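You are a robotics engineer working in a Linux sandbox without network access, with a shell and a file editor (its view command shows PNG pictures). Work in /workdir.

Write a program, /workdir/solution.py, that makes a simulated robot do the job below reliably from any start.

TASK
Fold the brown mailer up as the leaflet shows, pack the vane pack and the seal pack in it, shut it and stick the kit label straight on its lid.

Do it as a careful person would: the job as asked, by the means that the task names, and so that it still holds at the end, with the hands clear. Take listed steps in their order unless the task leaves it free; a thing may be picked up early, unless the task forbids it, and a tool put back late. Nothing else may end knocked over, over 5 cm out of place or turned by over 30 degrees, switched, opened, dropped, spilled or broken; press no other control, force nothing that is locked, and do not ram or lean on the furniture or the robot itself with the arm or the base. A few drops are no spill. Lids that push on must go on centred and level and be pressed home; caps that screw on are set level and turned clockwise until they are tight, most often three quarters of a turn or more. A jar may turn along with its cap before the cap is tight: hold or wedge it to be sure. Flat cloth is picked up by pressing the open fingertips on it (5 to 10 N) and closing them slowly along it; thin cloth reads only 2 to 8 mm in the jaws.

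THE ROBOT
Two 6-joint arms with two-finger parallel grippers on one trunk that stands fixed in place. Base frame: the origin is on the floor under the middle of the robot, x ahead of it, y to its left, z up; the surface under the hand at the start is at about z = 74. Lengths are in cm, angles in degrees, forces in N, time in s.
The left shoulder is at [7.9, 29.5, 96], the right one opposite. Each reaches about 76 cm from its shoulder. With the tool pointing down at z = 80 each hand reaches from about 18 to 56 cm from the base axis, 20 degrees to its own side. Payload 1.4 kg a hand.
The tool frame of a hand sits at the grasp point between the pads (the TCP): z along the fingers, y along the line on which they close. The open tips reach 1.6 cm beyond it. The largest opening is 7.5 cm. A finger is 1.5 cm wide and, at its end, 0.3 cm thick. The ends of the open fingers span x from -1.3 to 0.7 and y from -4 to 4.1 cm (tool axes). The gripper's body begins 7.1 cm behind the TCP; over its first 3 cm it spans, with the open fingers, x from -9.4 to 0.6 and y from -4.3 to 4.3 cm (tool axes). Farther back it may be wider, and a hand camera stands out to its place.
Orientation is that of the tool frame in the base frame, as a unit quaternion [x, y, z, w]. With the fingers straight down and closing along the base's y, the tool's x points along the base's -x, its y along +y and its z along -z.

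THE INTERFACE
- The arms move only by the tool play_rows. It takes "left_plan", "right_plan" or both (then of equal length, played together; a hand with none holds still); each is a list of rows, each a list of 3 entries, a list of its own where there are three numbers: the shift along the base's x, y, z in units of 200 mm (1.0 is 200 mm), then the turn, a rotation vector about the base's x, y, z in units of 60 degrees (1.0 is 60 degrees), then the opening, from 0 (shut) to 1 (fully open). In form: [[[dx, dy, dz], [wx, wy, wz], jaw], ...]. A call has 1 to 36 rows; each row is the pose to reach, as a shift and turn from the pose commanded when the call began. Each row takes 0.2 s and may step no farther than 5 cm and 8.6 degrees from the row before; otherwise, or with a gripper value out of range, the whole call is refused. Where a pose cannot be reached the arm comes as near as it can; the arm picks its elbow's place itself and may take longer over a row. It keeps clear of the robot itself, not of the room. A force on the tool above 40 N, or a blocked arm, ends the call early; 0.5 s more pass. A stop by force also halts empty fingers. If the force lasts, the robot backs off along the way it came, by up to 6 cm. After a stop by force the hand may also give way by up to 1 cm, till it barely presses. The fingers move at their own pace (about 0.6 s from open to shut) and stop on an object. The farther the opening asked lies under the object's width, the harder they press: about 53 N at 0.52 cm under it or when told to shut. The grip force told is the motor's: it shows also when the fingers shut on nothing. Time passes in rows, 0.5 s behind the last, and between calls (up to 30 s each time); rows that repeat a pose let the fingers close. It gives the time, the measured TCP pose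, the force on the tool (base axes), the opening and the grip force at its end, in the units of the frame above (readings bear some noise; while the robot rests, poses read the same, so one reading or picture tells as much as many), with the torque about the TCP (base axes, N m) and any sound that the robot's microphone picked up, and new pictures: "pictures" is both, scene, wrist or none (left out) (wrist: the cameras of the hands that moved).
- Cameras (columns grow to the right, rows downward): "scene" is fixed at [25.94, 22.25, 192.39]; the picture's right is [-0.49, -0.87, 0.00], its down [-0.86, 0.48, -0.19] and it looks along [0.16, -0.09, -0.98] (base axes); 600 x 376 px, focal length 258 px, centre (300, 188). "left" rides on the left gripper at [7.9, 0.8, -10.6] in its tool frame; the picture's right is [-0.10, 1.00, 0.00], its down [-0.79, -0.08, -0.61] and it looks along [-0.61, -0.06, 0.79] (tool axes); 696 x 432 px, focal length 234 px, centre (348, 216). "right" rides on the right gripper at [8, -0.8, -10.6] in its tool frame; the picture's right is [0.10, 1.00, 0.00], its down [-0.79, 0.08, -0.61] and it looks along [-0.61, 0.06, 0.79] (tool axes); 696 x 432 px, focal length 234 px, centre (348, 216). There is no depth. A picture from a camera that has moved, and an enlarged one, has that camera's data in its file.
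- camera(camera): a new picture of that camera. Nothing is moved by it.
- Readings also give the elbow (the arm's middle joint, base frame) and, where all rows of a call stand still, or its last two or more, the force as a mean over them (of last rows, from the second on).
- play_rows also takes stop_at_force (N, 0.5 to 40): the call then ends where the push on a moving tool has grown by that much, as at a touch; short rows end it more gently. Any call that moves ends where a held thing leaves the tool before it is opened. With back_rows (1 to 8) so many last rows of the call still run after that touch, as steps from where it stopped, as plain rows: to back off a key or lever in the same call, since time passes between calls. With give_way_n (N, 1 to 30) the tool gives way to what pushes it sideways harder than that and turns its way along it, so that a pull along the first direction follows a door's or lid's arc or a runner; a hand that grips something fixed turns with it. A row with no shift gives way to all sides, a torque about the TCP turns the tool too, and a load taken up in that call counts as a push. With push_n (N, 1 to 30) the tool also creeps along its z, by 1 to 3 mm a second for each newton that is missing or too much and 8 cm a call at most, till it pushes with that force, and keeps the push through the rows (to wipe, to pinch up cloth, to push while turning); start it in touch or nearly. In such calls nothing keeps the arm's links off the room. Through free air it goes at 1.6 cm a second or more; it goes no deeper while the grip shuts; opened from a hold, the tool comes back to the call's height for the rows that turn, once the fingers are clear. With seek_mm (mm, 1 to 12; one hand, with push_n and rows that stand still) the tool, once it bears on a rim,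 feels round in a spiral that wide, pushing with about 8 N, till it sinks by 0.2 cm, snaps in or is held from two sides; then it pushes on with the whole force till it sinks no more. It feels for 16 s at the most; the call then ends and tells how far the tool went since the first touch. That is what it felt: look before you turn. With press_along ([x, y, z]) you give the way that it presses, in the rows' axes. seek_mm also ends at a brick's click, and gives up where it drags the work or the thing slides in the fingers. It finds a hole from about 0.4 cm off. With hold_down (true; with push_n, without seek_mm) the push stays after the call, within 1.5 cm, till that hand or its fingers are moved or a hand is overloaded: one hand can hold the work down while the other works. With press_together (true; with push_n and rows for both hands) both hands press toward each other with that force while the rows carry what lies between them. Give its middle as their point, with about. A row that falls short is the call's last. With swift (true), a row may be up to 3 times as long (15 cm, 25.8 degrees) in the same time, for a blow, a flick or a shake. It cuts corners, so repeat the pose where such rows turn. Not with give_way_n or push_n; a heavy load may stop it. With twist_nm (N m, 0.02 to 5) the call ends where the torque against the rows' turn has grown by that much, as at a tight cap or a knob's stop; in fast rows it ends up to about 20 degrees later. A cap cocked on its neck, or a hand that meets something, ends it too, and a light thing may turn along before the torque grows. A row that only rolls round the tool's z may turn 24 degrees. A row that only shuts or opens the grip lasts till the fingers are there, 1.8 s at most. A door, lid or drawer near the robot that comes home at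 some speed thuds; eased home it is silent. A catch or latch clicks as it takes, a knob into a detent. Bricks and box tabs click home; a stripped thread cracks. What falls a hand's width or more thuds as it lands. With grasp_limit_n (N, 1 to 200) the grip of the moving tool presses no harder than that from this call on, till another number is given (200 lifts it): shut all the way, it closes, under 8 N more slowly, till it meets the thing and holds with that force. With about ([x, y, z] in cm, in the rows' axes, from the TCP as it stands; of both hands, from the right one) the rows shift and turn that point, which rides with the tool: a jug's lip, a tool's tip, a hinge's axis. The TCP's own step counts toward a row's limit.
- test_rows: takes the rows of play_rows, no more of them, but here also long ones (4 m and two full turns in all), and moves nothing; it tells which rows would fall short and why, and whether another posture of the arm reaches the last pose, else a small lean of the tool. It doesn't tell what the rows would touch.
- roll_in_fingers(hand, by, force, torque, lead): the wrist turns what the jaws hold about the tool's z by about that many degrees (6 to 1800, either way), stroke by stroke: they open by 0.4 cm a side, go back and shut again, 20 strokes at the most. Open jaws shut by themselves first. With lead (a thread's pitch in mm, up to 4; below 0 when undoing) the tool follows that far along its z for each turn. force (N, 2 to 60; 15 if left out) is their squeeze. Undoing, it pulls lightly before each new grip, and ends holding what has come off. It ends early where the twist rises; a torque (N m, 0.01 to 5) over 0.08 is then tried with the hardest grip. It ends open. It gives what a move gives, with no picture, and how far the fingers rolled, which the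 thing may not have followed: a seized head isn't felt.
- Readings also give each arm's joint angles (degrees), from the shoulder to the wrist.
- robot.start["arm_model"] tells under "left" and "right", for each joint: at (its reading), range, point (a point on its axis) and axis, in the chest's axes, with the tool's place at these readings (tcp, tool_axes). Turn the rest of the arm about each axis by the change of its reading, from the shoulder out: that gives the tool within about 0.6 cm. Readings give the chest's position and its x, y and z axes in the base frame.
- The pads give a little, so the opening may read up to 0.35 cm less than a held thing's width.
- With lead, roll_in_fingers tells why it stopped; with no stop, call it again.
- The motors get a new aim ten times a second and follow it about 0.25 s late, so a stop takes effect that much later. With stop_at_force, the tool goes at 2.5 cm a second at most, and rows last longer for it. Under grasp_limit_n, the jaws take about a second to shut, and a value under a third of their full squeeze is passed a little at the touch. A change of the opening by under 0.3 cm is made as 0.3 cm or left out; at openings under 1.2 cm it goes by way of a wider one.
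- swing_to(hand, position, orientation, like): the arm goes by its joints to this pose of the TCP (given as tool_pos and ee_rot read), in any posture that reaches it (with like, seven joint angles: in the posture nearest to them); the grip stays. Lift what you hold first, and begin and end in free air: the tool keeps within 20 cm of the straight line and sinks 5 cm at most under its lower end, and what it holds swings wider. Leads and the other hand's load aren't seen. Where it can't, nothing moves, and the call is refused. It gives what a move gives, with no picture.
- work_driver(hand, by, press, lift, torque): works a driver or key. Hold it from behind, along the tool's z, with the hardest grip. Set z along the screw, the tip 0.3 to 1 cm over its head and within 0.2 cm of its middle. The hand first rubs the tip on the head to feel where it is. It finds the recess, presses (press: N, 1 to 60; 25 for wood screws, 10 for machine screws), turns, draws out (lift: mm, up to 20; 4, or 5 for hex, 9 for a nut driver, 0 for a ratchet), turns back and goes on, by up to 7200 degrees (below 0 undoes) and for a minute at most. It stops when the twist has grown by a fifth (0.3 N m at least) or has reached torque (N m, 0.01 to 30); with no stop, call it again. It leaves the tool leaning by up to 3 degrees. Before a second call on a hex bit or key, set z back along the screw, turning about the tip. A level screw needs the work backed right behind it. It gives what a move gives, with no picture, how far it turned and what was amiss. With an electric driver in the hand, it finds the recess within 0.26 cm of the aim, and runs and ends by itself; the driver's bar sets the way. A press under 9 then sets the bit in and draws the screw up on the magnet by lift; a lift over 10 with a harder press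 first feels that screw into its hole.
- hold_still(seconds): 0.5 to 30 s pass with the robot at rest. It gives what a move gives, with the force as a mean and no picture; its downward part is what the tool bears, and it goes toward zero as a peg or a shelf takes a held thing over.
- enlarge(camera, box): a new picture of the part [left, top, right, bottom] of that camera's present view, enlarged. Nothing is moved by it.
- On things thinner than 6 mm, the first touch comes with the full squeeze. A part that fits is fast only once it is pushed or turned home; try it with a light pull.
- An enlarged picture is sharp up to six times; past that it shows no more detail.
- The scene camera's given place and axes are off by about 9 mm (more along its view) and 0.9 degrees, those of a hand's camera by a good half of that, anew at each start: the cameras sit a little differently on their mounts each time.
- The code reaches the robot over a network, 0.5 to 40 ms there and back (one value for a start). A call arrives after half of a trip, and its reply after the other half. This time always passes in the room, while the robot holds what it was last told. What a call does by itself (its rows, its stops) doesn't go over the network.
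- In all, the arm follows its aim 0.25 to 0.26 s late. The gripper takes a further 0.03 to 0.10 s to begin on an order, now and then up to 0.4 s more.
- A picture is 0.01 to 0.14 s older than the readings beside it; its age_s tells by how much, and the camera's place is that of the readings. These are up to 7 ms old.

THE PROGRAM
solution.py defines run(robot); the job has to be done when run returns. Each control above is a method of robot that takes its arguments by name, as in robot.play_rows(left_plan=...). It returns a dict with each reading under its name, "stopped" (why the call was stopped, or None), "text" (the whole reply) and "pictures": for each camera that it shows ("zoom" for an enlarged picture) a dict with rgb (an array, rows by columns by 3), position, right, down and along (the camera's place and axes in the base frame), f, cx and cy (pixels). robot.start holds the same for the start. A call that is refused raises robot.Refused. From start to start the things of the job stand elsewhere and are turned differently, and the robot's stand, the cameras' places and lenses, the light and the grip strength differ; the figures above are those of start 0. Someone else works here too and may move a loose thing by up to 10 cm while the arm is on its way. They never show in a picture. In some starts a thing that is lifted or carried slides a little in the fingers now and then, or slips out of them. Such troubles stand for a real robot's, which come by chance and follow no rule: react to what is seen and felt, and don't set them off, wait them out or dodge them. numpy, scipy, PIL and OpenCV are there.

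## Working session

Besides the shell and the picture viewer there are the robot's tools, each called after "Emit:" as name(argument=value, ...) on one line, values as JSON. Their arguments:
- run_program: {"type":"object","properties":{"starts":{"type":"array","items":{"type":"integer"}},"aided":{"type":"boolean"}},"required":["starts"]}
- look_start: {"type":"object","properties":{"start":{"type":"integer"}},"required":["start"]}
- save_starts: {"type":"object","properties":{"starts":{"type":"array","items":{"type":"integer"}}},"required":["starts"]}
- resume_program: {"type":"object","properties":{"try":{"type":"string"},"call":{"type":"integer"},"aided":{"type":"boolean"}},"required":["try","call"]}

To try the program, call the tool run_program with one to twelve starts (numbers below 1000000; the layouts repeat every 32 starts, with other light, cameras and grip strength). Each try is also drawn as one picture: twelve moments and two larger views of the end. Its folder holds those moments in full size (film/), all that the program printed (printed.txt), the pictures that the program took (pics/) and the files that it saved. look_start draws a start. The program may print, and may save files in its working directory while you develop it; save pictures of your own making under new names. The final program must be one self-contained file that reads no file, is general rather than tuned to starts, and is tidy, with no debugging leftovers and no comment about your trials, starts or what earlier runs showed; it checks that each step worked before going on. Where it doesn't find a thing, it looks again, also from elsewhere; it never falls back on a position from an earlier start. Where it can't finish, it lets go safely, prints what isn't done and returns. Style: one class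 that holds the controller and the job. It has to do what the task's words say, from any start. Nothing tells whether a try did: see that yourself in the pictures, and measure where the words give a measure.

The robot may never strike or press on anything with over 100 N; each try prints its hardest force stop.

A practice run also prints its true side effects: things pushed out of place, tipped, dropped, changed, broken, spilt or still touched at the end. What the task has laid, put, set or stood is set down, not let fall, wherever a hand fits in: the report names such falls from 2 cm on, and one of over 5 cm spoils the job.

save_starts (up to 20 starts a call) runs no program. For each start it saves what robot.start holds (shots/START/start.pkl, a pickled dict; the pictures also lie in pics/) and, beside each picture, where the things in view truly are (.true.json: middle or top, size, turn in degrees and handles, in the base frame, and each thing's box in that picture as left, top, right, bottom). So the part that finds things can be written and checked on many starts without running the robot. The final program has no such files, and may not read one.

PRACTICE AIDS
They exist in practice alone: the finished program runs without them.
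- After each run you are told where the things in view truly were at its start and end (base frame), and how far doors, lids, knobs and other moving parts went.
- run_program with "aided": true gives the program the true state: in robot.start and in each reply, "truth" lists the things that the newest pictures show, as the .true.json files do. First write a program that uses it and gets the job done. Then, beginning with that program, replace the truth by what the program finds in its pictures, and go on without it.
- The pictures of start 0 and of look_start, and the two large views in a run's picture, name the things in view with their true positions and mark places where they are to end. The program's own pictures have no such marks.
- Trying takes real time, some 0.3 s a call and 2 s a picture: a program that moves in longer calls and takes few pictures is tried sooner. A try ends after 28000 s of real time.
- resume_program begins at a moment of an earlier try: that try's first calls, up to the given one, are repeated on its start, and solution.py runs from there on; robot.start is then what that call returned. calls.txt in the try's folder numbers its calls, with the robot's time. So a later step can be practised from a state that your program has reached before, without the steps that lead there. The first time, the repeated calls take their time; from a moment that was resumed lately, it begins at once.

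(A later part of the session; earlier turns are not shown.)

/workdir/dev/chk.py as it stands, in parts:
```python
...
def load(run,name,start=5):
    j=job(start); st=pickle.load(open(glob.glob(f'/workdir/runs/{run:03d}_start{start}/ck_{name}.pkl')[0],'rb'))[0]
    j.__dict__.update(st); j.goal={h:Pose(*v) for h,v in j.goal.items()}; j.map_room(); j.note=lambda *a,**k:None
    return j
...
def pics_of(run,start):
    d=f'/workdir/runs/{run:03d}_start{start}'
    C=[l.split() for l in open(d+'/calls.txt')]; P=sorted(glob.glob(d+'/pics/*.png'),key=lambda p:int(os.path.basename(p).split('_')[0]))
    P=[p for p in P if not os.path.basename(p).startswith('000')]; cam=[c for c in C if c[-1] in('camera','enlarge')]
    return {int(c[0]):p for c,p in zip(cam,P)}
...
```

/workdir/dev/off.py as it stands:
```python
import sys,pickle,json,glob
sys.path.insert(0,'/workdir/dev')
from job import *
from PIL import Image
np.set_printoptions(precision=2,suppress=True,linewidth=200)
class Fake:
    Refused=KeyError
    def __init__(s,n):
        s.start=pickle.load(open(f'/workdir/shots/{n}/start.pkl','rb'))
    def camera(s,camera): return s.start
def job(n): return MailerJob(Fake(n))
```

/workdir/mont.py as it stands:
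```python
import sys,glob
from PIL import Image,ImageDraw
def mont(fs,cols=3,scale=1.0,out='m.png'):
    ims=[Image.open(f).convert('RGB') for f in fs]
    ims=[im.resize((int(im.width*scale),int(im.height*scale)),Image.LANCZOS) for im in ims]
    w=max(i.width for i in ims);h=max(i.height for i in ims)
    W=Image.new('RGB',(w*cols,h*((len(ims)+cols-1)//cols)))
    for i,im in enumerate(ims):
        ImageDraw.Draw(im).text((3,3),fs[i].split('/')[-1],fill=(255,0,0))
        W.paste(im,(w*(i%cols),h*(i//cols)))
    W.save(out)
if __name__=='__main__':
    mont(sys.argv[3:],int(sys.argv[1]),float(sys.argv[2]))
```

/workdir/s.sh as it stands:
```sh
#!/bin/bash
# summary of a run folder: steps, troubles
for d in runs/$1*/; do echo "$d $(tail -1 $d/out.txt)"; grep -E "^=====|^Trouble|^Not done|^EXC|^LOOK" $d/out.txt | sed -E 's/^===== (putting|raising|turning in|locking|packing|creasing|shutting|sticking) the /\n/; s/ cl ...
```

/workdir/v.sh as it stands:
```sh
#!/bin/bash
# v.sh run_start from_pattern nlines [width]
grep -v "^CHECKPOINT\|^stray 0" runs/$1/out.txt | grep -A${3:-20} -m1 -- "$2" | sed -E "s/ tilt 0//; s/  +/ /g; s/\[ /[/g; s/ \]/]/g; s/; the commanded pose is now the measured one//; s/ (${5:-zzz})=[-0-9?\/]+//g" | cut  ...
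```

Emit:
run_program(starts=[16,17,18,19], aided=true)

```text
start 16: the program ran to its end; ended at 1392 s after 760 calls; force stops 0; side effects: none; picture: runs/123_start16/film.png
truly, at the start (base frame, cm): brown mailer middle [55.1, -0.7, 74.1], turned 36.0 degrees; vane pack middle [66.0, 33.4, 74.9], turned 138.0 degrees; brown mailer inside top [54.9, -0.3, 74.3], turned 36.0 degrees; seal pack middle [40.0, 37.5, 74.8], turned 132.0 degrees; kit label middle [44.7, -35.7, 81.5], turned -126.0 degrees; brown mailer left inner wall middle [38.8, -12.5, 74.1], turned to 0.0 degrees (shut 90.0, open 0.0); brown mailer left wall top middle [41.6, -10.5, 74.1], turned to 0.0 degrees (shut 90.0, open 0.0); brown mailer left back ear middle [39.8, -0.3, 74.1], turned to 0.0 degrees (shut 90.0, open 0.0); brown mailer left outer wall middle [44.5, -8.3, 74.1], turned to 0.0 degrees (shut 90.0, open 0.0); brown mailer left lid wing middle [35.2, 8.0, 74.1], turned to 0.0 degrees (shut 90.0, open 0.0); brown mailer left front ear middle [50.7, -15.4, 74.1], turned to -0.0 degrees (shut 90.0, open 0.0); brown mailer back wall middle [49.6, 7.0, 74.1], turned to -0.0 degrees (shut 90.0, open 0.0); brown mailer lid middle [44.2, 14.4, 74.1], turned to -0.0 degrees (shut 90.0, open 0.0); brown mailer tuck flap middle [39.0, 21.6, 74.1], turned to -0.0 degrees (shut 90.0, open 0.0); brown mailer front wall middle [60.6, -8.3, 74.1], turned to 0.0 degrees (shut 90.0, open 0.0); label feeder middle [47.4, -37.6, 77.7], turned -126.0 degrees
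truly, at the end (base frame, cm): brown mailer middle [42.3, 10.3, 74.1], turned -6.0 degrees; kit label middle [44.6, 9.7, 80.6], turned -6.0 degrees; label feeder middle [47.4, -37.6, 77.7], turned -126.0 degrees; brown mailer left wall top middle [32.8, 11.3, 80.6], turned to 94.1 degrees (shut 90.0, open 0.0); brown mailer back wall middle [42.9, 16.3, 77.4], turned to 91.1 degrees (shut 90.0, open 0.0); brown mailer left outer wall middle [32.5, 11.4, 77.4], turned to 89.6 degrees (shut 90.0, open 0.0); brown mailer left lid wing middle [34.0, 11.2, 78.0], turned to 98.6 degrees (shut 90.0, open 0.0); brown mailer left inner wall middle [33.2, 11.3, 77.4], turned to 85.3 degrees (shut 90.0, open 0.0); brown mailer lid middle [42.3, 10.3, 80.4], turned to 91.1 degrees (shut 90.0, open 0.0); brown mailer right wall top middle [51.7, 9.2, 80.6], turned to 94.6 degrees (shut 90.0, open 0.0); brown mailer right lid wing middle [50.5, 9.4, 78.0], turned to 98.9 degrees (shut 90.0, open 0.0)
truly, parts that move: brown mailer left inner wall turns from 90 (shut) to 0 (open) degrees: 0 at the start, -1.2 to 109.3 on the way, 85.3 at the end; brown mailer left wall top turns from 90 (shut) to 0 (open) degrees: 0 at the start, 0 to 118.1 on the way, 94.1 at the end; brown mailer left back ear turns from 90 (shut) to 0 (open) degrees: 0 at the start, -28.2 to 153.4 on the way, 89.6 at the end; brown mailer left outer wall turns from 90 (shut) to 0 (open) degrees: 0 at the start, 0 to 90.5 on the way, 89.6 at the end; brown mailer left lid wing turns from 90 (shut) to 0 (open) degrees: 0 at the start, 0 to 172 on the way, 98.6 at the end; brown mailer left front ear turns from 90 (shut) to 0 (open) degrees: -0 at the start, -24.2 to 172 on the way, 89.6 at the end; brown mailer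 back wall turns from 90 (shut) to 0 (open) degrees: -0 at the start, -0 to 147.1 on the way, 91.1 at the end; brown mailer lid turns from 90 (shut) to 0 (open) degrees: -0 at the start, -44.7 to 91.5 on the way, 91.1 at the end

start 17: the program ran to its end; ended at 1560 s after 871 calls; force stops 0; side effects: none; picture: runs/123_start17/film.png
truly, at the start (base frame, cm): brown mailer middle [34.9, -3.1, 74.1], turned -86.0 degrees; vane pack middle [29.0, 38.5, 74.9], turned 160.0 degrees; brown mailer inside top [35.3, -3.1, 74.3], turned -86.0 degrees; seal pack middle [58.9, 26.2, 74.8], turned 39.0 degrees; kit label middle [45.2, -34.0, 81.5], turned -94.0 degrees; brown mailer left inner wall middle [33.6, 17.0, 74.1], turned to 0.0 degrees (shut 90.0, open 0.0); brown mailer left wall top middle [33.8, 13.5, 74.1], turned to 0.0 degrees (shut 90.0, open 0.0); brown mailer right outer wall middle [35.7, -16.2, 74.1], turned to 0.0 degrees (shut 90.0, open 0.0); brown mailer front wall middle [25.5, -3.7, 74.1], turned to 0.0 degrees (shut 90.0, open 0.0); brown mailer right front ear middle [26.4, -15.9, 74.1], turned to -0.0 degrees (shut 90.0, open 0.0); brown mailer left outer wall middle [34.0, 9.9, 74.1], turned to 0.0 degrees (shut 90.0, open 0.0); brown mailer right wall top middle [35.9, -19.8, 74.1], turned to 0.0 degrees (shut 90.0, open 0.0); brown mailer back wall middle [44.3, -2.5, 74.1], turned to -0.0 degrees (shut 90.0, open 0.0); brown mailer left back ear middle [43.3, 9.7, 74.1], turned to 0.0 degrees (shut 90.0, open 0.0); brown mailer right back ear middle [44.9, -14.8, 74.1], turned to 0.0 degrees (shut 90.0, open 0.0); brown mailer right inner wall middle [36.2, -23.3, 74.1], turned to 0.0 degrees (shut 90.0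, open 0.0)
truly, at the end (base frame, cm): brown mailer middle [45.2, 15.6, 74.1], turned 15.0 degrees; kit label middle [47.1, 15.1, 80.6], turned 15.0 degrees; label feeder middle [48.4, -34.2, 77.7], turned -94.0 degrees; brown mailer back wall middle [43.6, 21.4, 77.4], turned to 91.1 degrees (shut 90.0, open 0.0); brown mailer left wall top middle [36.0, 13.0, 80.6], turned to 92.6 degrees (shut 90.0, open 0.0); brown mailer left lid wing middle [37.2, 13.4, 78.0], turned to 98.7 degrees (shut 90.0, open 0.0); brown mailer lid middle [45.2, 15.6, 80.4], turned to 91.1 degrees (shut 90.0, open 0.0); brown mailer left inner wall middle [36.4, 13.1, 77.4], turned to 86.7 degrees (shut 90.0, open 0.0); brown mailer left outer wall middle [35.7, 13.0, 77.4], turned to 89.6 degrees (shut 90.0, open 0.0); brown mailer right wall top middle [54.4, 18.1, 80.6], turned to 94.7 degrees (shut 90.0, open 0.0); brown mailer right lid wing middle [53.3, 17.8, 78.0], turned to 98.4 degrees (shut 90.0, open 0.0); brown mailer right inner wall middle [54.0, 18.0, 77.4], turned to 84.7 degrees (shut 90.0, open 0.0); brown mailer right outer wall middle [54.7, 18.2, 77.4], turned to 89.6 degrees (shut 90.0, open 0.0); brown mailer tuck flap middle [46.8, 9.9, 77.3], turned to 88.5 degrees (shut 90.0, open 0.0); brown mailer front wall middle [46.8, 9.6, 77.4], turned to 89.3 degrees (shut 90.0, open 0.0); brown mailer right front ear middle [55.3, 14.8, 77.3], turned to 89.6 degrees (shut 90.0, open 0.0)
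truly, parts that move: brown mailer left inner wall turns from 90 (shut) to 0 (open) degrees: 0 at the start, -1.2 to 121.8 on the way, 86.7 at the end; brown mailer left wall top turns from 90 (shut) to 0 (open) degrees: 0 at the start, -0.1 to 118.6 on the way, 92.6 at the end; brown mailer right outer wall turns from 90 (shut) to 0 (open) degrees: 0 at the start, -0.1 to 90.4 on the way, 89.6 at the end; brown mailer front wall turns from 90 (shut) to 0 (open) degrees: 0 at the start, 0 to 150.3 on the way, 89.3 at the end; brown mailer right front ear turns from 90 (shut) to 0 (open) degrees: -0 at the start, -42.3 to 172 on the way, 89.6 at the end; brown mailer left outer wall turns from 90 (shut) to 0 (open) degrees: 0 at the start, 0 to 90.4 on the way, 89.6 at the end; brown mailer right wall top turns from 90 (shut) to 0 (open) degrees: 0 at the start, 0 to 121.3 on the way, 94.7 at the end; brown mailer back wall turns from 90 (shut) to 0 (open) degrees: -0 at the start, -0.1 to 148.8 on the way, 91.1 at the end

start 18: the program ran to its end; ended at 1883 s after 1216 calls; force stops 0; side effects: none; picture: runs/123_start18/film.png
truly, at the start (base frame, cm): brown mailer middle [36.6, 15.4, 74.1], turned -96.0 degrees; vane pack middle [28.2, 39.4, 74.9], turned 62.0 degrees; brown mailer inside top [37.0, 15.4, 74.3], turned -96.0 degrees; seal pack middle [48.9, 41.0, 74.8], turned -40.0 degrees; kit label middle [35.1, -23.4, 81.5], turned -86.0 degrees; brown mailer right front ear middle [26.1, 4.3, 74.1], turned to -0.0 degrees (shut 90.0, open 0.0); brown mailer left front ear middle [28.7, 28.6, 74.1], turned to -0.0 degrees (shut 90.0, open 0.0); brown mailer right outer wall middle [35.2, 2.4, 74.1], turned to 0.0 degrees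 (shut 90.0, open 0.0); brown mailer right wall top middle [34.8, -1.1, 74.1], turned to 0.0 degrees (shut 90.0, open 0.0); brown mailer left outer wall middle [38.1, 28.5, 74.1], turned to 0.0 degrees (shut 90.0, open 0.0); brown mailer right inner wall middle [34.5, -4.7, 74.1], turned to 0.0 degrees (shut 90.0, open 0.0); brown mailer front wall middle [27.3, 16.5, 74.1], turned to 0.0 degrees (shut 90.0, open 0.0); brown mailer left wall top middle [38.4, 32.0, 74.1], turned to 0.0 degrees (shut 90.0, open 0.0); brown mailer left inner wall middle [38.8, 35.5, 74.1], turned to 0.0 degrees (shut 90.0, open 0.0); brown mailer right back ear middle [44.5, 2.3, 74.1], turned to 0.0 degrees (shut 90.0, open 0.0); brown mailer left back ear middle [47.2, 26.6, 74.1], turned to 0.0 degrees (shut 90.0, open 0.0)
truly, at the end (base frame, cm): brown mailer middle [41.1, -0.1, 74.1], turned -90.0 degrees; vane pack middle [40.7, 3.1, 75.2], turned -1.0 degrees; seal pack middle [28.5, 54.2, 74.8], turned 0.0 degrees; kit label middle [35.1, -23.4, 81.5], turned -86.0 degrees; label feeder middle [38.4, -23.1, 77.7], turned -86.0 degrees; brown mailer right lid wing middle [47.2, -11.2, 86.7], turned to -1.3 degrees (shut 90.0, open 0.0); brown mailer left lid wing middle [47.3, 11.0, 86.7], turned to 1.2 degrees (shut 90.0, open 0.0); brown mailer right wall top middle [41.0, -9.6, 80.6], turned to 94.8 degrees (shut 90.0, open 0.0); brown mailer left wall top middle [41.1, 9.5, 80.6], turned to 94.1 degrees (shut 90.0, open 0.0); brown mailer right outer wall middle [41.0, -9.9, 77.4], turned to 89.6 degrees (shut 90.0, open 0.0); brown mailer left outer wall middle [41.1, 9.8, 77.4], turned to 89.6 degrees (shut 90.0, open 0.0); brown mailer right inner wall middle [41.0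, -9.3, 77.4], turned to 85.5 degrees (shut 90.0, open 0.0); brown mailer left inner wall middle [41.1, 9.1, 77.4], turned to 85.3 degrees (shut 90.0, open 0.0)
truly, parts that move: brown mailer right front ear turns from 90 (shut) to 0 (open) degrees: -0 at the start, -37.4 to 172 on the way, 89.6 at the end; brown mailer left front ear turns from 90 (shut) to 0 (open) degrees: -0 at the start, -37.4 to 172 on the way, 89.6 at the end; brown mailer right outer wall turns from 90 (shut) to 0 (open) degrees: 0 at the start, 0 to 90.4 on the way, 89.6 at the end; brown mailer right wall top turns from 90 (shut) to 0 (open) degrees: 0 at the start, 0 to 125 on the way, 94.8 at the end; brown mailer left outer wall turns from 90 (shut) to 0 (open) degrees: 0 at the start, 0 to 90.4 on the way, 89.6 at the end; brown mailer right inner wall turns from 90 (shut) to 0 (open) degrees: 0 at the start, -1.9 to 106.2 on the way, 85.5 at the end; brown mailer front wall turns from 90 (shut) to 0 (open) degrees: 0 at the start, 0 to 149.3 on the way, 90.1 at the end; brown mailer left wall top turns from 90 (shut) to 0 (open) degrees: 0 at the start, 0 to 122.8 on the way, 94.1 at the end

start 19: the program ran to its end; ended at 1612 s after 919 calls; force stops 0; side effects: none; picture: runs/123_start19/film.png
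truly, at the start (base frame, cm): brown mailer middle [42.7, 1.8, 74.1], turned 40.0 degrees; vane pack middle [50.1, 40.8, 74.9], turned 171.0 degrees; brown mailer inside top [42.5, 2.1, 74.3], turned 40.0 degrees; seal pack middle [37.5, 45.3, 74.8], turned -24.0 degrees; kit label middle [38.5, -24.1, 81.5], turned -75.0 degrees; brown mailer tuck flap middle [25.2, 23.0, 74.1], turned to -0.0 degrees (shut 90.0, open 0.0); brown mailer lid middle [30.9, 16.2, 74.1], turned to -0.0 degrees (shut 90.0, open 0.0); brown mailer right lid wing middle [39.4, 23.3, 74.1], turned to 0.0 degrees (shut 90.0, open 0.0); brown mailer back wall middle [36.7, 9.1, 74.1], turned to -0.0 degrees (shut 90.0, open 0.0); brown mailer right back ear middle [46.3, 16.7, 74.1], turned to 0.0 degrees (shut 90.0, open 0.0); brown mailer left lid wing middle [22.2, 9.1, 74.1], turned to 0.0 degrees (shut 90.0, open 0.0); label feeder middle [41.6, -23.2, 77.7], turned -75.0 degrees; brown mailer left back ear middle [27.4, 1.1, 74.1], turned to 0.0 degrees (shut 90.0, open 0.0); brown mailer right outer wall middle [52.8, 10.1, 74.1], turned to 0.0 degrees (shut 90.0, open 0.0); brown mailer right wall top middle [55.6, 12.4, 74.1], turned to 0.0 degrees (shut 90.0, open 0.0); brown mailer right inner wall middle [58.3, 14.7, 74.1], turned to 0.0 degrees (shut 90.0, open 0.0)
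truly, at the end (base frame, cm): brown mailer middle [40.9, 13.7, 74.1], turned -67.0 degrees; kit label middle [41.5, 11.8, 80.6], turned -68.0 degrees; brown mailer left wall top middle [37.1, 22.4, 80.6], turned to 94.0 degrees (shut 90.0, open 0.0); brown mailer left outer wall middle [37.0, 22.7, 77.4], turned to 89.6 degrees (shut 90.0, open 0.0); brown mailer left front ear middle [34.0, 21.1, 77.3], turned to 89.6 degrees (shut 90.0, open 0.0); brown mailer left inner wall middle [37.3, 22.1, 77.4], turned to 85.3 degrees (shut 90.0, open 0.0); brown mailer left lid wing middle [37.6, 21.4, 78.0], turned to 98.9 degrees (shut 90.0, open 0.0); label feeder middle [41.6, -23.2, 77.7], turned -75.0 degrees; brown mailer lid middle [40.9, 13.7, 80.4], turned to 91.0 degrees (shut 90.0, open 0.0); brown mailer back wall middle [46.5, 16.0, 77.4], turned to 91.2 degrees (shut 90.0, open 0.0); brown mailer tuck flap middle [35.4, 11.4, 77.3], turned to 88.6 degrees (shut 90.0, open 0.0); brown mailer front wall middle [35.1, 11.3, 77.4], turned to 89.2 degrees (shut 90.0, open 0.0); brown mailer right lid wing middle [44.1, 6.0, 78.0], turned to 98.9 degrees (shut 90.0, open 0.0); brown mailer right wall top middle [44.6, 4.9, 80.6], turned to 94.0 degrees (shut 90.0, open 0.0)
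truly, parts that move: brown mailer tuck flap turns from 90 (shut) to 0 (open) degrees: -0 at the start, -0 to 115.2 on the way, 88.6 at the end; brown mailer lid turns from 90 (shut) to 0 (open) degrees: -0 at the start, -43.5 to 91.3 on the way, 91 at the end; brown mailer right lid wing turns from 90 (shut) to 0 (open) degrees: 0 at the start, -2.6 to 172 on the way, 98.9 at the end; brown mailer back wall turns from 90 (shut) to 0 (open) degrees: -0 at the start, -0.2 to 147.7 on the way, 91.2 at the end; brown mailer right back ear turns from 90 (shut) to 0 (open) degrees: 0 at the start, -31 to 162.8 on the way, 89.5 at the end; brown mailer left lid wing turns from 90 (shut) to 0 (open) degrees: 0 at the start, 0 to 172 on the way, 98.9 at the end; brown mailer left back ear turns from 90 (shut) to 0 (open) degrees: 0 at the start, -31 to 157.8 on the way, 89.6 at the end; brown mailer right outer wall turns from 90 (shut) to 0 (open) degrees: 0 at the start, 0 to 90.4 on the way, 89.6 at the end
```

```bash
cd /workdir; ./s.sh 123 2500; ./v.sh 123_start18 "===== packing the vane" 45 200 "lt|li|rt|ri|lw|rw|flap|lid"
```

```text
runs/123_start16/ real 1585 cpu 135
 seal pack aside @56 L1 | vane pack aside @86 L2 | back wall @116 L3 L4 L5 L6 | front wall @344 L7 L8 | left ears @439 L9 | left side @521 L10 | right ears @642 L11 L12 | right side @754 L13 L14 | vane pack @892 L15 | seal pack @927 L16 | flap @960 L17 | left wing @1008 L18 | right wing @1052 L19 L20 | lid @1134 L21 | label on @1194 L22 L23 L24 L25 

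runs/123_start17/ real 1773 cpu 177
 vane pack aside @52 L1 | seal pack aside @79 L2 | back wall @116 L3 L4 L5 L6 L7 L8 | front wall @391 L9 L10 L11 | left ears @508 L12 L13 | left side @617 L14 | right ears @740 L15 L16 | right side @852 L17 L18 | vane pack @986 L19 | seal pack @1020 L20 | flap @1052 L21 | left wing @1099 L22 | right wing @1142 L23 L24 | lid @1218 L25 L26 | label on @1309 L27 L28 L29 L30 L31 Not done: sticking the label on, and all after it (it does not lie straight). 

runs/123_start18/ real 2076 cpu 328
 seal pack aside @66 L1 | vane pack aside @95 L2 | back wall @124 L3 L4 L5 L6 L7 L8 L9 | front wall @424 L10 L11 | left ears @523 L12 L13 | left side @629 L14 | right ears @735 L15 L16 | right side @850 L17 L18 | vane pack @984 L19 L20 !the vane pack cannot be gripped. L21 !the vane pack cannot be gripped. L22 !the vane pack cannot be gripped. L23 !the vane pack cannot be gripped. L24 !the vane pack cannot be gripped. L25 Not done: packing the vane pack, and all after it (it has not worked in several tries). 

runs/123_start19/ real 1811 cpu 190
 seal pack aside @57 L1 | vane pack aside @85 L2 | back wall @112 L3 L4 L5 L6 | front wall @346 L7 L8 | left ears @446 L9 L10 | left side @554 L11 | right ears @671 L12 L13 | right side @784 L14 L15 | vane pack @916 L16 | seal pack @950 !the seal pack cannot be gripped. L17 L18 | flap @1108 L19 L20 | left wing @1188 L21 L22 | right wing @1263 L23 L24 | lid @1338 L25 L26 | label on @1431 L27 L28 L29 

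===== packing the vane pack clock 984
packed vane pack 0.0 None
packed seal pack 44.76 [2.46 0.79 2.]
here [33.1 19.9 -78.15] 0.3
place [41. 0. -90.] 6.7
carry front left [3.2 3.2 3.2 3.2 3.2 3.2]
998 #548 pinch front box [33.1, 19.7] -79.0 l [0.02 -6.24 3.63] want [0. -6.18 3.8] F [1.29 -0.68 0.5] w 0.23
LOOK 19 #557 box [40.8 0.3 -90.] err [0. 0.2 -0.]
1029 #566 gripped box [40.8, 0.1] -90.0 l [-53.75 -0.61 0.68] want [-53.63 -0.84 0.5] F [-1.4 0.2 2.2] w 4.56
LOOK 20 #579 box [41.1 0.1 -90.] err [0. 0.2 0.]
packed vane pack 0.0 None
packed seal pack 97.44 [-0.84 0.46 2.]
here [41.12 0.09 -89.99] 6.9
Trouble with packing the vane pack: the vane pack cannot be gripped.
LOOK 21 #705 box [41.1 0.1 -90.1] err [0. 0.2 -0.1]
packed vane pack 0.0 None
packed seal pack 97.44 [-0.61 0.26 2.]
here [41.13 0.12 -90.11] 6.9
Trouble with packing the vane pack: the vane pack cannot be gripped.
LOOK 22 #831 box [41.1 0.1 -90.1] err [0. 0.2 -0.1]
packed vane pack 0.0 None
packed seal pack 97.44 [-0.65 0.45 2.]
here [41.13 0.08 -90.1] 6.8
Trouble with packing the vane pack: the vane pack cannot be gripped.
LOOK 23 #957 box [41.1 0. -90.1] err [0. 0.1 -0.1]
packed vane pack 0.0 None
packed seal pack 97.44 [-0.61 0.41 2.]
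here [41.15 0.04 -90.1] 6.8
Trouble with packing the vane pack: the vane pack cannot be gripped.
LOOK 24 #1083 box [41.1 0. -90.1] err [0. 0.1 -0.1]
packed vane pack 0.0 None
packed seal pack 97.44 [-0.72 0.59 2.]
here [41.15 0.04 -90.07] 6.8
Trouble with packing the vane pack: the vane pack cannot be gripped.
LOOK 25 #1209 box [41.1 0. -90.1] err [0. 0.1 -0.1]
packed vane pack 0.0 None
Not done: packing the vane pack, and all after it (it has not worked in several tries).
1883 #1216 END box [41.1, -0.1] -90.0
real 2076 cpu 328
```

View /workdir/runs/123_start18/film.png

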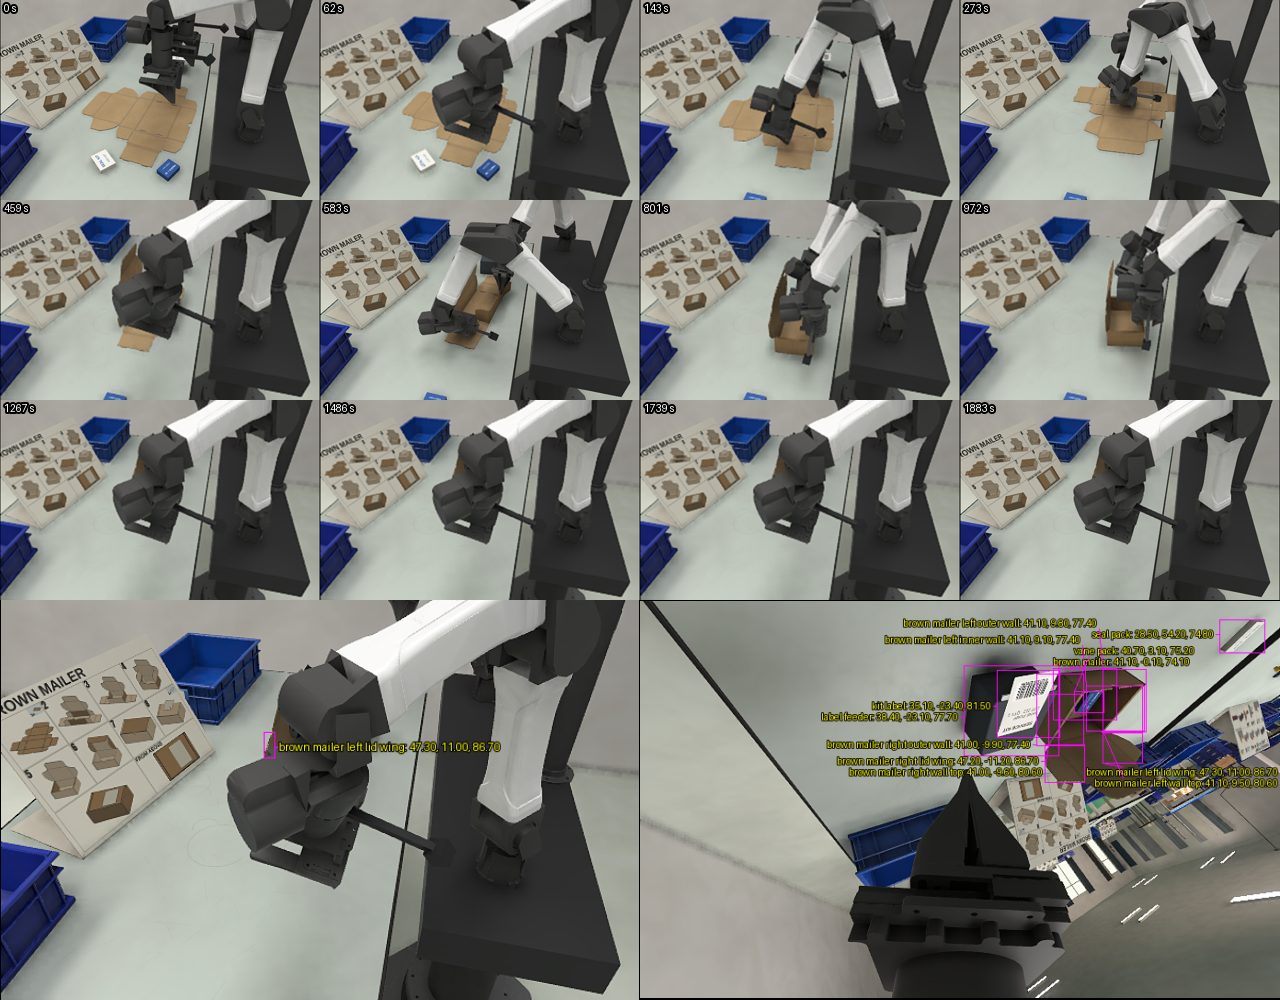

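```bash
cd /workdir; cat > /tmp/t.py <<'EOF'
import sys; sys.path.insert(0,'/workdir/dev')
from chk import *
P=pics_of(123,18); ks=sorted(P); print([(k,os.path.basename(P[k])) for k in ks if 535<k<600])
EOF
python /tmp/t.py; ./v.sh 123_start17 "===== sticking" 70 210 "lt|li|rt|ri|lw|rw|flap|lid" | grep -v "^lacks"; ./v.sh 123_start19 "===== packing the seal" 14 200 "lt|li|rt|ri|lw|rw|flap|lid"
```

```text
[(536, '583_zoom.png'), (538, '585_left.png'), (540, '587_right.png'), (543, '590_zoom.png'), (544, '591_zoom.png'), (546, '593_zoom.png'), (553, '600_zoom.png'), (555, '602_left.png'), (557, '604_right.png'), (563, '611_left.png'), (567, '615_zoom.png'), (575, '623_zoom.png'), (577, '625_left.png'), (579, '627_right.png'), (581, '629_zoom.png'), (582, '630_zoom.png'), (584, '632_zoom.png'), (586, '634_zoom.png'), (588, '636_left.png'), (590, '638_zoom.png'), (592, '640_left.png'), (594, '642_zoom.png'), (596, '644_left.png')]
===== sticking the label on clock 1309
label scene [-1.1 6.6 0.45] 0.15985806315398798
label left [-2.8 0.6 88.95] 0.17185601856489918
label right [-3. -3.1 89.45] 0.19086484784667385
ends 178.06944 95.961914
plan ((-45, -90), 15, 0)
here [38.91 0.32 -92.45] -9
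place [45. 15. 15.] 2.3
LOOK 27 #757 box [45.1 9. -42.1] err [0. 0.1 -0.1]
LOOK 28 #772 box [44.1 8.6 4.1] err [0.1 0.1 0.1]
LOOK 29 #787 box [45.4 15.6 15.2] err [0.2 0.1 0.2]
label scene [0. 0. 0.5] 0.9602427824512547
1409 #795 pinched box [45.2, 15.5] 15.0 r [-15.65 -44.3 8.29] want [-15.79 -44.13 7.6] F [-0.89 0.55 1.2] w 0.01
1421 #800 hover box [45.2, 15.5] 15.0 r [-0.29 -2.1 13.54] want [-0.4 -2.02 13.36] F [0.89 0.59 0.] w 0.01
label scene [0.17 -0.12 -3.74] 0.5798345126178446
1426 #805 laid box [45.2, 15.5] 15.0 r [-0.05 -3.02 10.2] want [-0.4 -3.29 8.04] F [-2.32 -0.92 6.] w 0.01
label scene [0.7 0.75 0.24] 0.5400073667808462
1435 #811 peeled box [45.2, 15.5] 15.0 r [-0.41 -2.26 14.11] want [-0.45 -2.05 14.36] F [1.65 1.1 -1.6] w 0.01 l [-5.53 0.22 6.4] want [-5.5 -0. 6.7] F [2.44 -0.56 9.5] w 0.0
1444 #817 laid box [45.2, 15.5] 15.0 r [-0.97 -3.65 9.83] want [-1.33 -3.85 8.04] F [-3.66 -2.42 6.] w 0.01
label scene [0.1 -0.55 -0.28] 0.723952907296751
1450 #822 held box [45.3, 15.5] 15.0 r [-1.01 -3.61 9.84] want [-1.37 -3.87 8.04] F [-2.55 -0.24 3.9] w 0.01 l [2.03 2.94 6.66] want [2. 3. 6.7] F [0.66 0.13 8.7] w 0.0
LOOK 30 #834 box [45.5 15.7 15.2] err [0.2 0.1 0.2]
label scene [-0.2 -1. -0.19] 0.9218035437359628
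LOOK 31 #859 box [45.5 15.7 15.2] err [0.3 0.1 0.2]
label scene [0.1 -2.4 -2.73] 0.25888382162570045
label left [-1. 0.8 -1.23] 0.5181965482437633
label right [-0.1 0.1 89.27] 0.30054243097544614
Not done: sticking the label on, and all after it (it does not lie straight).
1560 #871 END box [45.2, 15.6] 15.0
real 1773 cpu 177
===== packing the seal pack clock 950
packed seal pack 0.76 [3.8 1.04 2.]
packed vane pack 24.44 [3.57 -0.77 2.]
here [39.11 20.33 -71.14] 6.4
Trouble with packing the seal pack: the seal pack cannot be gripped.
LOOK 17 #598 box [39.1 20.3 -71.2] err [-0.1 -0.1 -0.2]
packed seal pack 0.72 [3.79 0.97 2.]
packed vane pack 24.32 [3.57 -0.76 2.]
here [39.1 20.35 -71.17] 6.4
1087 #637 gripped box [39.2, 20.4] -71.0 l [-35.9 0.75 0.69] want [-35.49 0.48 0.5] F [-0.34 0.54 1.8] w 4.96
LOOK 18 #650 box [39.1 20.4 -71.1] err [-0.1 -0. -0.1]
packed seal pack 36.24 [-2.43 -0.23 2.]
===== creasing the flap clock 1108
here [39.11 20.35 -71.13] -4.0
place [43. 5. -90.] 7.0
```

```bash
cd /workdir; P=runs/123_start18/pics; python mont.py 2 1.0 $P/590_zoom.png $P/629_zoom.png $P/625_left.png $P/623_zoom.png
```

```text
(no output)
```

View /workdir/m.png

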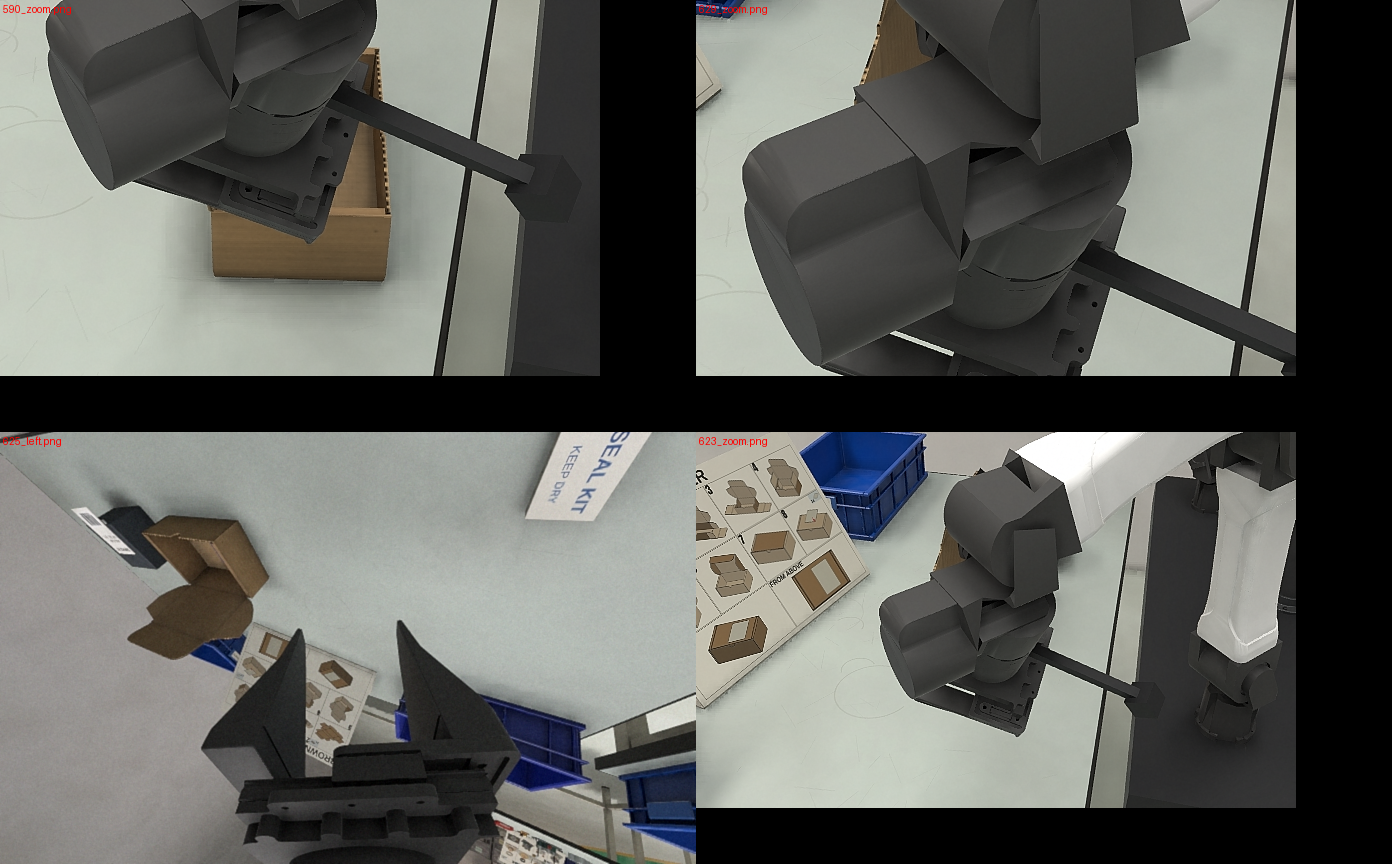

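```bash
cd /workdir; ls shots | sort -n | tr '\n' ' '; python - <<'EOF'
import glob,json,re,numpy as np
np.set_printoptions(precision=2,suppress=True)
seen={}
for f in sorted(glob.glob('runs/*/pics/000_scene.json')):
    s=int(re.search(r'start(\d+)',f)[1]); d=json.load(open(f))
    if s not in seen: seen[s]=d
for s,d in sorted(seen.items()): print(s,np.array(d['position']),np.array(d['along']),np.array(d['right']),d['f'])
EOF
```

```text
0 1 2 3 4 5 6 7 8 9 10 11 12 13 14 15 0 [ 25.94  22.25 192.39] [ 0.16 -0.09 -0.98] [-0.49 -0.87  0.  ] 258.3
1 [ 30.37  25.19 183.82] [ 0.   -0.08 -1.  ] [-1.   -0.01  0.  ] 257.1
2 [  8.59  -8.19 181.52] [ 0.2   0.14 -0.97] [ 0.58 -0.81  0.  ] 351.6
3 [  6.02  23.18 216.47] [ 0.26 -0.16 -0.95] [-0.53 -0.85  0.  ] 516.5
4 [ 29.9    5.73 180.09] [ 0.22 -0.12 -0.97] [-0.47 -0.88  0.  ] 456.5
5 [ 10.25   8.91 176.93] [ 0.35 -0.   -0.94] [-0.01 -1.    0.  ] 483.8
6 [ 17.46   0.79 181.9 ] [ 0.2  -0.   -0.98] [-0.01 -1.    0.  ] 361.2
7 [ 12.68 -21.33 175.37] [ 0.3   0.21 -0.93] [ 0.58 -0.82  0.  ] 401.3
8 [ 30.38  28.39 182.59] [ 0.03 -0.17 -0.99] [-0.99 -0.15  0.  ] 332.3
9 [ 11.5   54.39 207.08] [ 0.3  -0.31 -0.9 ] [-0.72 -0.7   0.  ] 516.5
10 [  4.66  -1.91 177.18] [ 0.35 -0.03 -0.94] [-0.08 -1.    0.  ] 431.1
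11 [ 15.36  30.67 214.34] [ 0.2  -0.12 -0.97] [-0.53 -0.85  0.  ] 491.8
12 [ 33.93  31.91 179.69] [ 0.07 -0.25 -0.97] [-0.96 -0.26  0.  ] 353.9
13 [ 21.93  19.02 178.35] [ 0.16  0.02 -0.99] [ 0.12 -0.99  0.  ] 360.4
14 [ 31.71 -10.79 180.68] [ 0.12  0.06 -0.99] [ 0.46 -0.89  0.  ] 392.0
15 [ 10.16 -13.42 212.87] [ 0.22  0.12 -0.97] [ 0.48 -0.88  0.  ] 516.5
16 [ 32.65  22.54 185.86] [ 0.11 -0.22 -0.97] [-0.9  -0.44  0.  ] 363.7
17 [ 27.38   7.04 189.18] [ 0.03 -0.03 -1.  ] [-0.   -1.    0.03] 324.6
18 [ 19.43  88.92 139.1 ] [ 0.19 -0.78 -0.59] [-0.97 -0.23  0.  ] 477.7
19 [ -1.18  18.22 215.08] [ 0.29 -0.11 -0.95] [-0.34 -0.94  0.  ] 516.5
34 [ 24.93  -6.84 185.49] [ 0.01  0.14 -0.99] [ 1.   -0.07  0.  ] 301.4
35 [ 21.4   -5.65 184.76] [ 0.11 -0.02 -0.99] [-0.22 -0.98  0.  ] 386.8
42 [ 19.64  18.21 181.62] [ 0.27 -0.18 -0.95] [-0.56 -0.83  0.  ] 460.4
47 [ 21.7   -4.45 180.45] [ 0.23  0.09 -0.97] [ 0.37 -0.93  0.  ] 491.1
```

Emit:
save_starts(starts=[64,65,66,67,68,69,70,71,72,73,74,75,76,77,78,79,80,81,82,83])

```text
shots/64: start.pkl, pics/000_scene.true.json, pics/000_right.true.json, pics/000_left.true.json
shots/65: start.pkl, pics/000_scene.true.json, pics/000_right.true.json, pics/000_left.true.json
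shots/66: start.pkl, pics/000_scene.true.json, pics/000_right.true.json, pics/000_left.true.json
shots/67: start.pkl, pics/000_scene.true.json, pics/000_right.true.json, pics/000_left.true.json
shots/68: start.pkl, pics/000_scene.true.json, pics/000_right.true.json, pics/000_left.true.json
shots/69: start.pkl, pics/000_scene.true.json, pics/000_right.true.json, pics/000_left.true.json
shots/70: start.pkl, pics/000_scene.true.json, pics/000_right.true.json, pics/000_left.true.json
shots/71: start.pkl, pics/000_scene.true.json, pics/000_right.true.json, pics/000_left.true.json
shots/72: start.pkl, pics/000_scene.true.json, pics/000_right.true.json, pics/000_left.true.json
shots/73: start.pkl, pics/000_scene.true.json, pics/000_right.true.json, pics/000_left.true.json
shots/74: start.pkl, pics/000_scene.true.json, pics/000_right.true.json, pics/000_left.true.json
shots/75: start.pkl, pics/000_scene.true.json, pics/000_right.true.json, pics/000_left.true.json
shots/76: start.pkl, pics/000_scene.true.json, pics/000_right.true.json, pics/000_left.true.json
shots/77: start.pkl, pics/000_scene.true.json, pics/000_right.true.json, pics/000_left.true.json
shots/78: start.pkl, pics/000_scene.true.json, pics/000_right.true.json, pics/000_left.true.json
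shots/79: start.pkl, pics/000_scene.true.json, pics/000_right.true.json, pics/000_left.true.json
shots/80: start.pkl, pics/000_scene.true.json, pics/000_right.true.json, pics/000_left.true.json
shots/81: start.pkl, pics/000_scene.true.json, pics/000_right.true.json, pics/000_left.true.json
shots/82: start.pkl, pics/000_scene.true.json, pics/000_right.true.json, pics/000_left.true.json
shots/83: start.pkl, pics/000_scene.true.json, pics/000_right.true.json, pics/000_left.true.json
```

Emit:
save_starts(starts=[96,97,98,99,100,101,102,103,104,105,106,107,108,109,110,111,112,113,114,115])

```text
shots/96: start.pkl, pics/000_scene.true.json, pics/000_right.true.json, pics/000_left.true.json
shots/97: start.pkl, pics/000_scene.true.json, pics/000_right.true.json, pics/000_left.true.json
shots/98: start.pkl, pics/000_scene.true.json, pics/000_right.true.json, pics/000_left.true.json
shots/99: start.pkl, pics/000_scene.true.json, pics/000_right.true.json, pics/000_left.true.json
shots/100: start.pkl, pics/000_scene.true.json, pics/000_right.true.json, pics/000_left.true.json
shots/101: start.pkl, pics/000_scene.true.json, pics/000_right.true.json, pics/000_left.true.json
shots/102: start.pkl, pics/000_scene.true.json, pics/000_right.true.json, pics/000_left.true.json
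shots/103: start.pkl, pics/000_scene.true.json, pics/000_right.true.json, pics/000_left.true.json
shots/104: start.pkl, pics/000_scene.true.json, pics/000_right.true.json, pics/000_left.true.json
shots/105: start.pkl, pics/000_scene.true.json, pics/000_right.true.json, pics/000_left.true.json
shots/106: start.pkl, pics/000_scene.true.json, pics/000_right.true.json, pics/000_left.true.json
shots/107: start.pkl, pics/000_scene.true.json, pics/000_right.true.json, pics/000_left.true.json
shots/108: start.pkl, pics/000_scene.true.json, pics/000_right.true.json, pics/000_left.true.json
shots/109: start.pkl, pics/000_scene.true.json, pics/000_right.true.json, pics/000_left.true.json
shots/110: start.pkl, pics/000_scene.true.json, pics/000_right.true.json, pics/000_left.true.json
shots/111: start.pkl, pics/000_scene.true.json, pics/000_right.true.json, pics/000_left.true.json
shots/112: start.pkl, pics/000_scene.true.json, pics/000_right.true.json, pics/000_left.true.json
shots/113: start.pkl, pics/000_scene.true.json, pics/000_right.true.json, pics/000_left.true.json
shots/114: start.pkl, pics/000_scene.true.json, pics/000_right.true.json, pics/000_left.true.json
shots/115: start.pkl, pics/000_scene.true.json, pics/000_right.true.json, pics/000_left.true.json
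```

Emit:
save_starts(starts=[128,129,130,131,132,133,134,135,136,137,138,139,140,141,142,143,144,145,146,147])

```text
shots/128: start.pkl, pics/000_scene.true.json, pics/000_right.true.json, pics/000_left.true.json
shots/129: start.pkl, pics/000_scene.true.json, pics/000_right.true.json, pics/000_left.true.json
shots/130: start.pkl, pics/000_scene.true.json, pics/000_right.true.json, pics/000_left.true.json
shots/131: start.pkl, pics/000_scene.true.json, pics/000_right.true.json, pics/000_left.true.json
shots/132: start.pkl, pics/000_scene.true.json, pics/000_right.true.json, pics/000_left.true.json
shots/133: start.pkl, pics/000_scene.true.json, pics/000_right.true.json, pics/000_left.true.json
shots/134: start.pkl, pics/000_scene.true.json, pics/000_right.true.json, pics/000_left.true.json
shots/135: start.pkl, pics/000_scene.true.json, pics/000_right.true.json, pics/000_left.true.json
shots/136: start.pkl, pics/000_scene.true.json, pics/000_right.true.json, pics/000_left.true.json
shots/137: start.pkl, pics/000_scene.true.json, pics/000_right.true.json, pics/000_left.true.json
shots/138: start.pkl, pics/000_scene.true.json, pics/000_right.true.json, pics/000_left.true.json
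shots/139: start.pkl, pics/000_scene.true.json, pics/000_right.true.json, pics/000_left.true.json
shots/140: start.pkl, pics/000_scene.true.json, pics/000_right.true.json, pics/000_left.true.json
shots/141: start.pkl, pics/000_scene.true.json, pics/000_right.true.json, pics/000_left.true.json
shots/142: start.pkl, pics/000_scene.true.json, pics/000_right.true.json, pics/000_left.true.json
shots/143: start.pkl, pics/000_scene.true.json, pics/000_right.true.json, pics/000_left.true.json
shots/144: start.pkl, pics/000_scene.true.json, pics/000_right.true.json, pics/000_left.true.json
shots/145: start.pkl, pics/000_scene.true.json, pics/000_right.true.json, pics/000_left.true.json
shots/146: start.pkl, pics/000_scene.true.json, pics/000_right.true.json, pics/000_left.true.json
shots/147: start.pkl, pics/000_scene.true.json, pics/000_right.true.json, pics/000_left.true.json
```

Emit:
save_starts(starts=[16,17,18,19,50,160,161,162,163,164,165,166,167,168,169,170,171,172,173,178])

```text
shots/16: start.pkl, pics/000_scene.true.json, pics/000_right.true.json, pics/000_left.true.json
shots/17: start.pkl, pics/000_scene.true.json, pics/000_right.true.json, pics/000_left.true.json
shots/18: start.pkl, pics/000_scene.true.json, pics/000_right.true.json, pics/000_left.true.json
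shots/19: start.pkl, pics/000_scene.true.json, pics/000_right.true.json, pics/000_left.true.json
shots/50: start.pkl, pics/000_scene.true.json, pics/000_right.true.json, pics/000_left.true.json
shots/160: start.pkl, pics/000_scene.true.json, pics/000_right.true.json, pics/000_left.true.json
shots/161: start.pkl, pics/000_scene.true.json, pics/000_right.true.json, pics/000_left.true.json
shots/162: start.pkl, pics/000_scene.true.json, pics/000_right.true.json, pics/000_left.true.json
shots/163: start.pkl, pics/000_scene.true.json, pics/000_right.true.json, pics/000_left.true.json
shots/164: start.pkl, pics/000_scene.true.json, pics/000_right.true.json, pics/000_left.true.json
shots/165: start.pkl, pics/000_scene.true.json, pics/000_right.true.json, pics/000_left.true.json
shots/166: start.pkl, pics/000_scene.true.json, pics/000_right.true.json, pics/000_left.true.json
shots/167: start.pkl, pics/000_scene.true.json, pics/000_right.true.json, pics/000_left.true.json
shots/168: start.pkl, pics/000_scene.true.json, pics/000_right.true.json, pics/000_left.true.json
shots/169: start.pkl, pics/000_scene.true.json, pics/000_right.true.json, pics/000_left.true.json
shots/170: start.pkl, pics/000_scene.true.json, pics/000_right.true.json, pics/000_left.true.json
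shots/171: start.pkl, pics/000_scene.true.json, pics/000_right.true.json, pics/000_left.true.json
shots/172: start.pkl, pics/000_scene.true.json, pics/000_right.true.json, pics/000_left.true.json
shots/173: start.pkl, pics/000_scene.true.json, pics/000_right.true.json, pics/000_left.true.json
shots/178: start.pkl, pics/000_scene.true.json, pics/000_right.true.json, pics/000_left.true.json
```

```bash
cd /workdir; python - <<'EOF'
import glob,json,re,numpy as np
np.set_printoptions(precision=2,suppress=True)
R=[]
for f in sorted(glob.glob('shots/*/pics/000_scene.json')):
    s=int(f.split('/')[1]); d=json.load(open(f)); p=np.array(d['position']); a=np.array(d['along']); t=p+a*(74-p[2])/a[2]
    R.append((np.degrees(np.arcsin(-a[2])),s,p,t,d['f']))
for e,s,p,t,f in sorted(R,key=lambda r:r[0])[:34]: print(s,s%32,'elev %.0f'%e,p.round(),'target',t.round(),f)
print(len(R))
EOF
```

```text
18 18 elev 36 [ 19.  89. 139.] target [40.  3. 74.] 477.7
113 17 elev 39 [ 22. 108. 171.] target [ 40. -10.  74.] 516.5
145 17 elev 40 [  0.  76. 143.] target [40.  3. 74.] 467.6
160 0 elev 54 [ 30.  69. 170.] target [36.  0. 74.] 363.9
79 15 elev 55 [  8. -63. 193.] target [45. 13. 74.] 516.5
9 9 elev 64 [ 12.  54. 207.] target [56.  8. 74.] 516.5
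165 5 elev 65 [  1. -31. 211.] target [55.  5. 74.] 516.5
138 10 elev 65 [ 27.  35. 173.] target [55. -1. 74.] 376.8
129 1 elev 65 [ 10.   3. 176.] target [56. 11. 74.] 516.5
68 4 elev 66 [ 22.  26. 174.] target [52. -7. 74.] 340.2
114 18 elev 68 [ 14. -10. 181.] target [49. 17. 74.] 482.4
132 4 elev 68 [ 32. -36. 174.] target [44.  3. 74.] 337.1
102 6 elev 68 [ 10.  -4. 180.] target [49.  9. 74.] 444.9
7 7 elev 69 [ 13. -21. 175.] target [45.  2. 74.] 401.3
142 14 elev 69 [ 10. -17. 175.] target [48. -6. 74.] 418.9
10 10 elev 69 [  5.  -2. 177.] target [43. -5. 74.] 431.1
110 14 elev 70 [ -2.  -9. 208.] target [47. -3. 74.] 516.5
5 5 elev 70 [ 10.   9. 177.] target [48.  8. 74.] 483.8
69 5 elev 70 [ 14.  -7. 178.] target [49.  8. 74.] 459.2
141 13 elev 70 [ 24.  -3. 176.] target [45. 28. 74.] 491.4
169 9 elev 70 [ 13.  32. 175.] target [48. 19. 74.] 338.7
70 6 elev 70 [  9.  -2. 179.] target [47.  6. 74.] 410.5
112 16 elev 71 [ 15.  40. 210.] target [49.  8. 74.] 466.4
170 10 elev 71 [  6.   6. 178.] target [41. -4. 74.] 393.6
74 10 elev 71 [ 23.  21. 177.] target [54.  5. 74.] 461.8
50 18 elev 71 [ 18.  -7. 183.] target [48. 16. 74.] 467.1
135 7 elev 71 [ 15. -16. 177.] target [47.  1. 74.] 407.6
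131 3 elev 71 [ 10.  12. 183.] target [42. -7. 74.] 431.5
75 11 elev 71 [  4.  -1. 212.] target [48. 14. 74.] 516.5
19 19 elev 72 [ -1.  18. 215.] target [42.  2. 74.] 516.5
3 3 elev 72 [  6.  23. 216.] target [45. -1. 74.] 516.5
147 19 elev 72 [ 21.  29. 183.] target [49.  9. 74.] 422.1
167 7 elev 73 [ 13. -32. 210.] target [40.  1. 74.] 516.5
139 11 elev 73 [  4.  12. 213.] target [47. 13. 74.] 516.5
96
```

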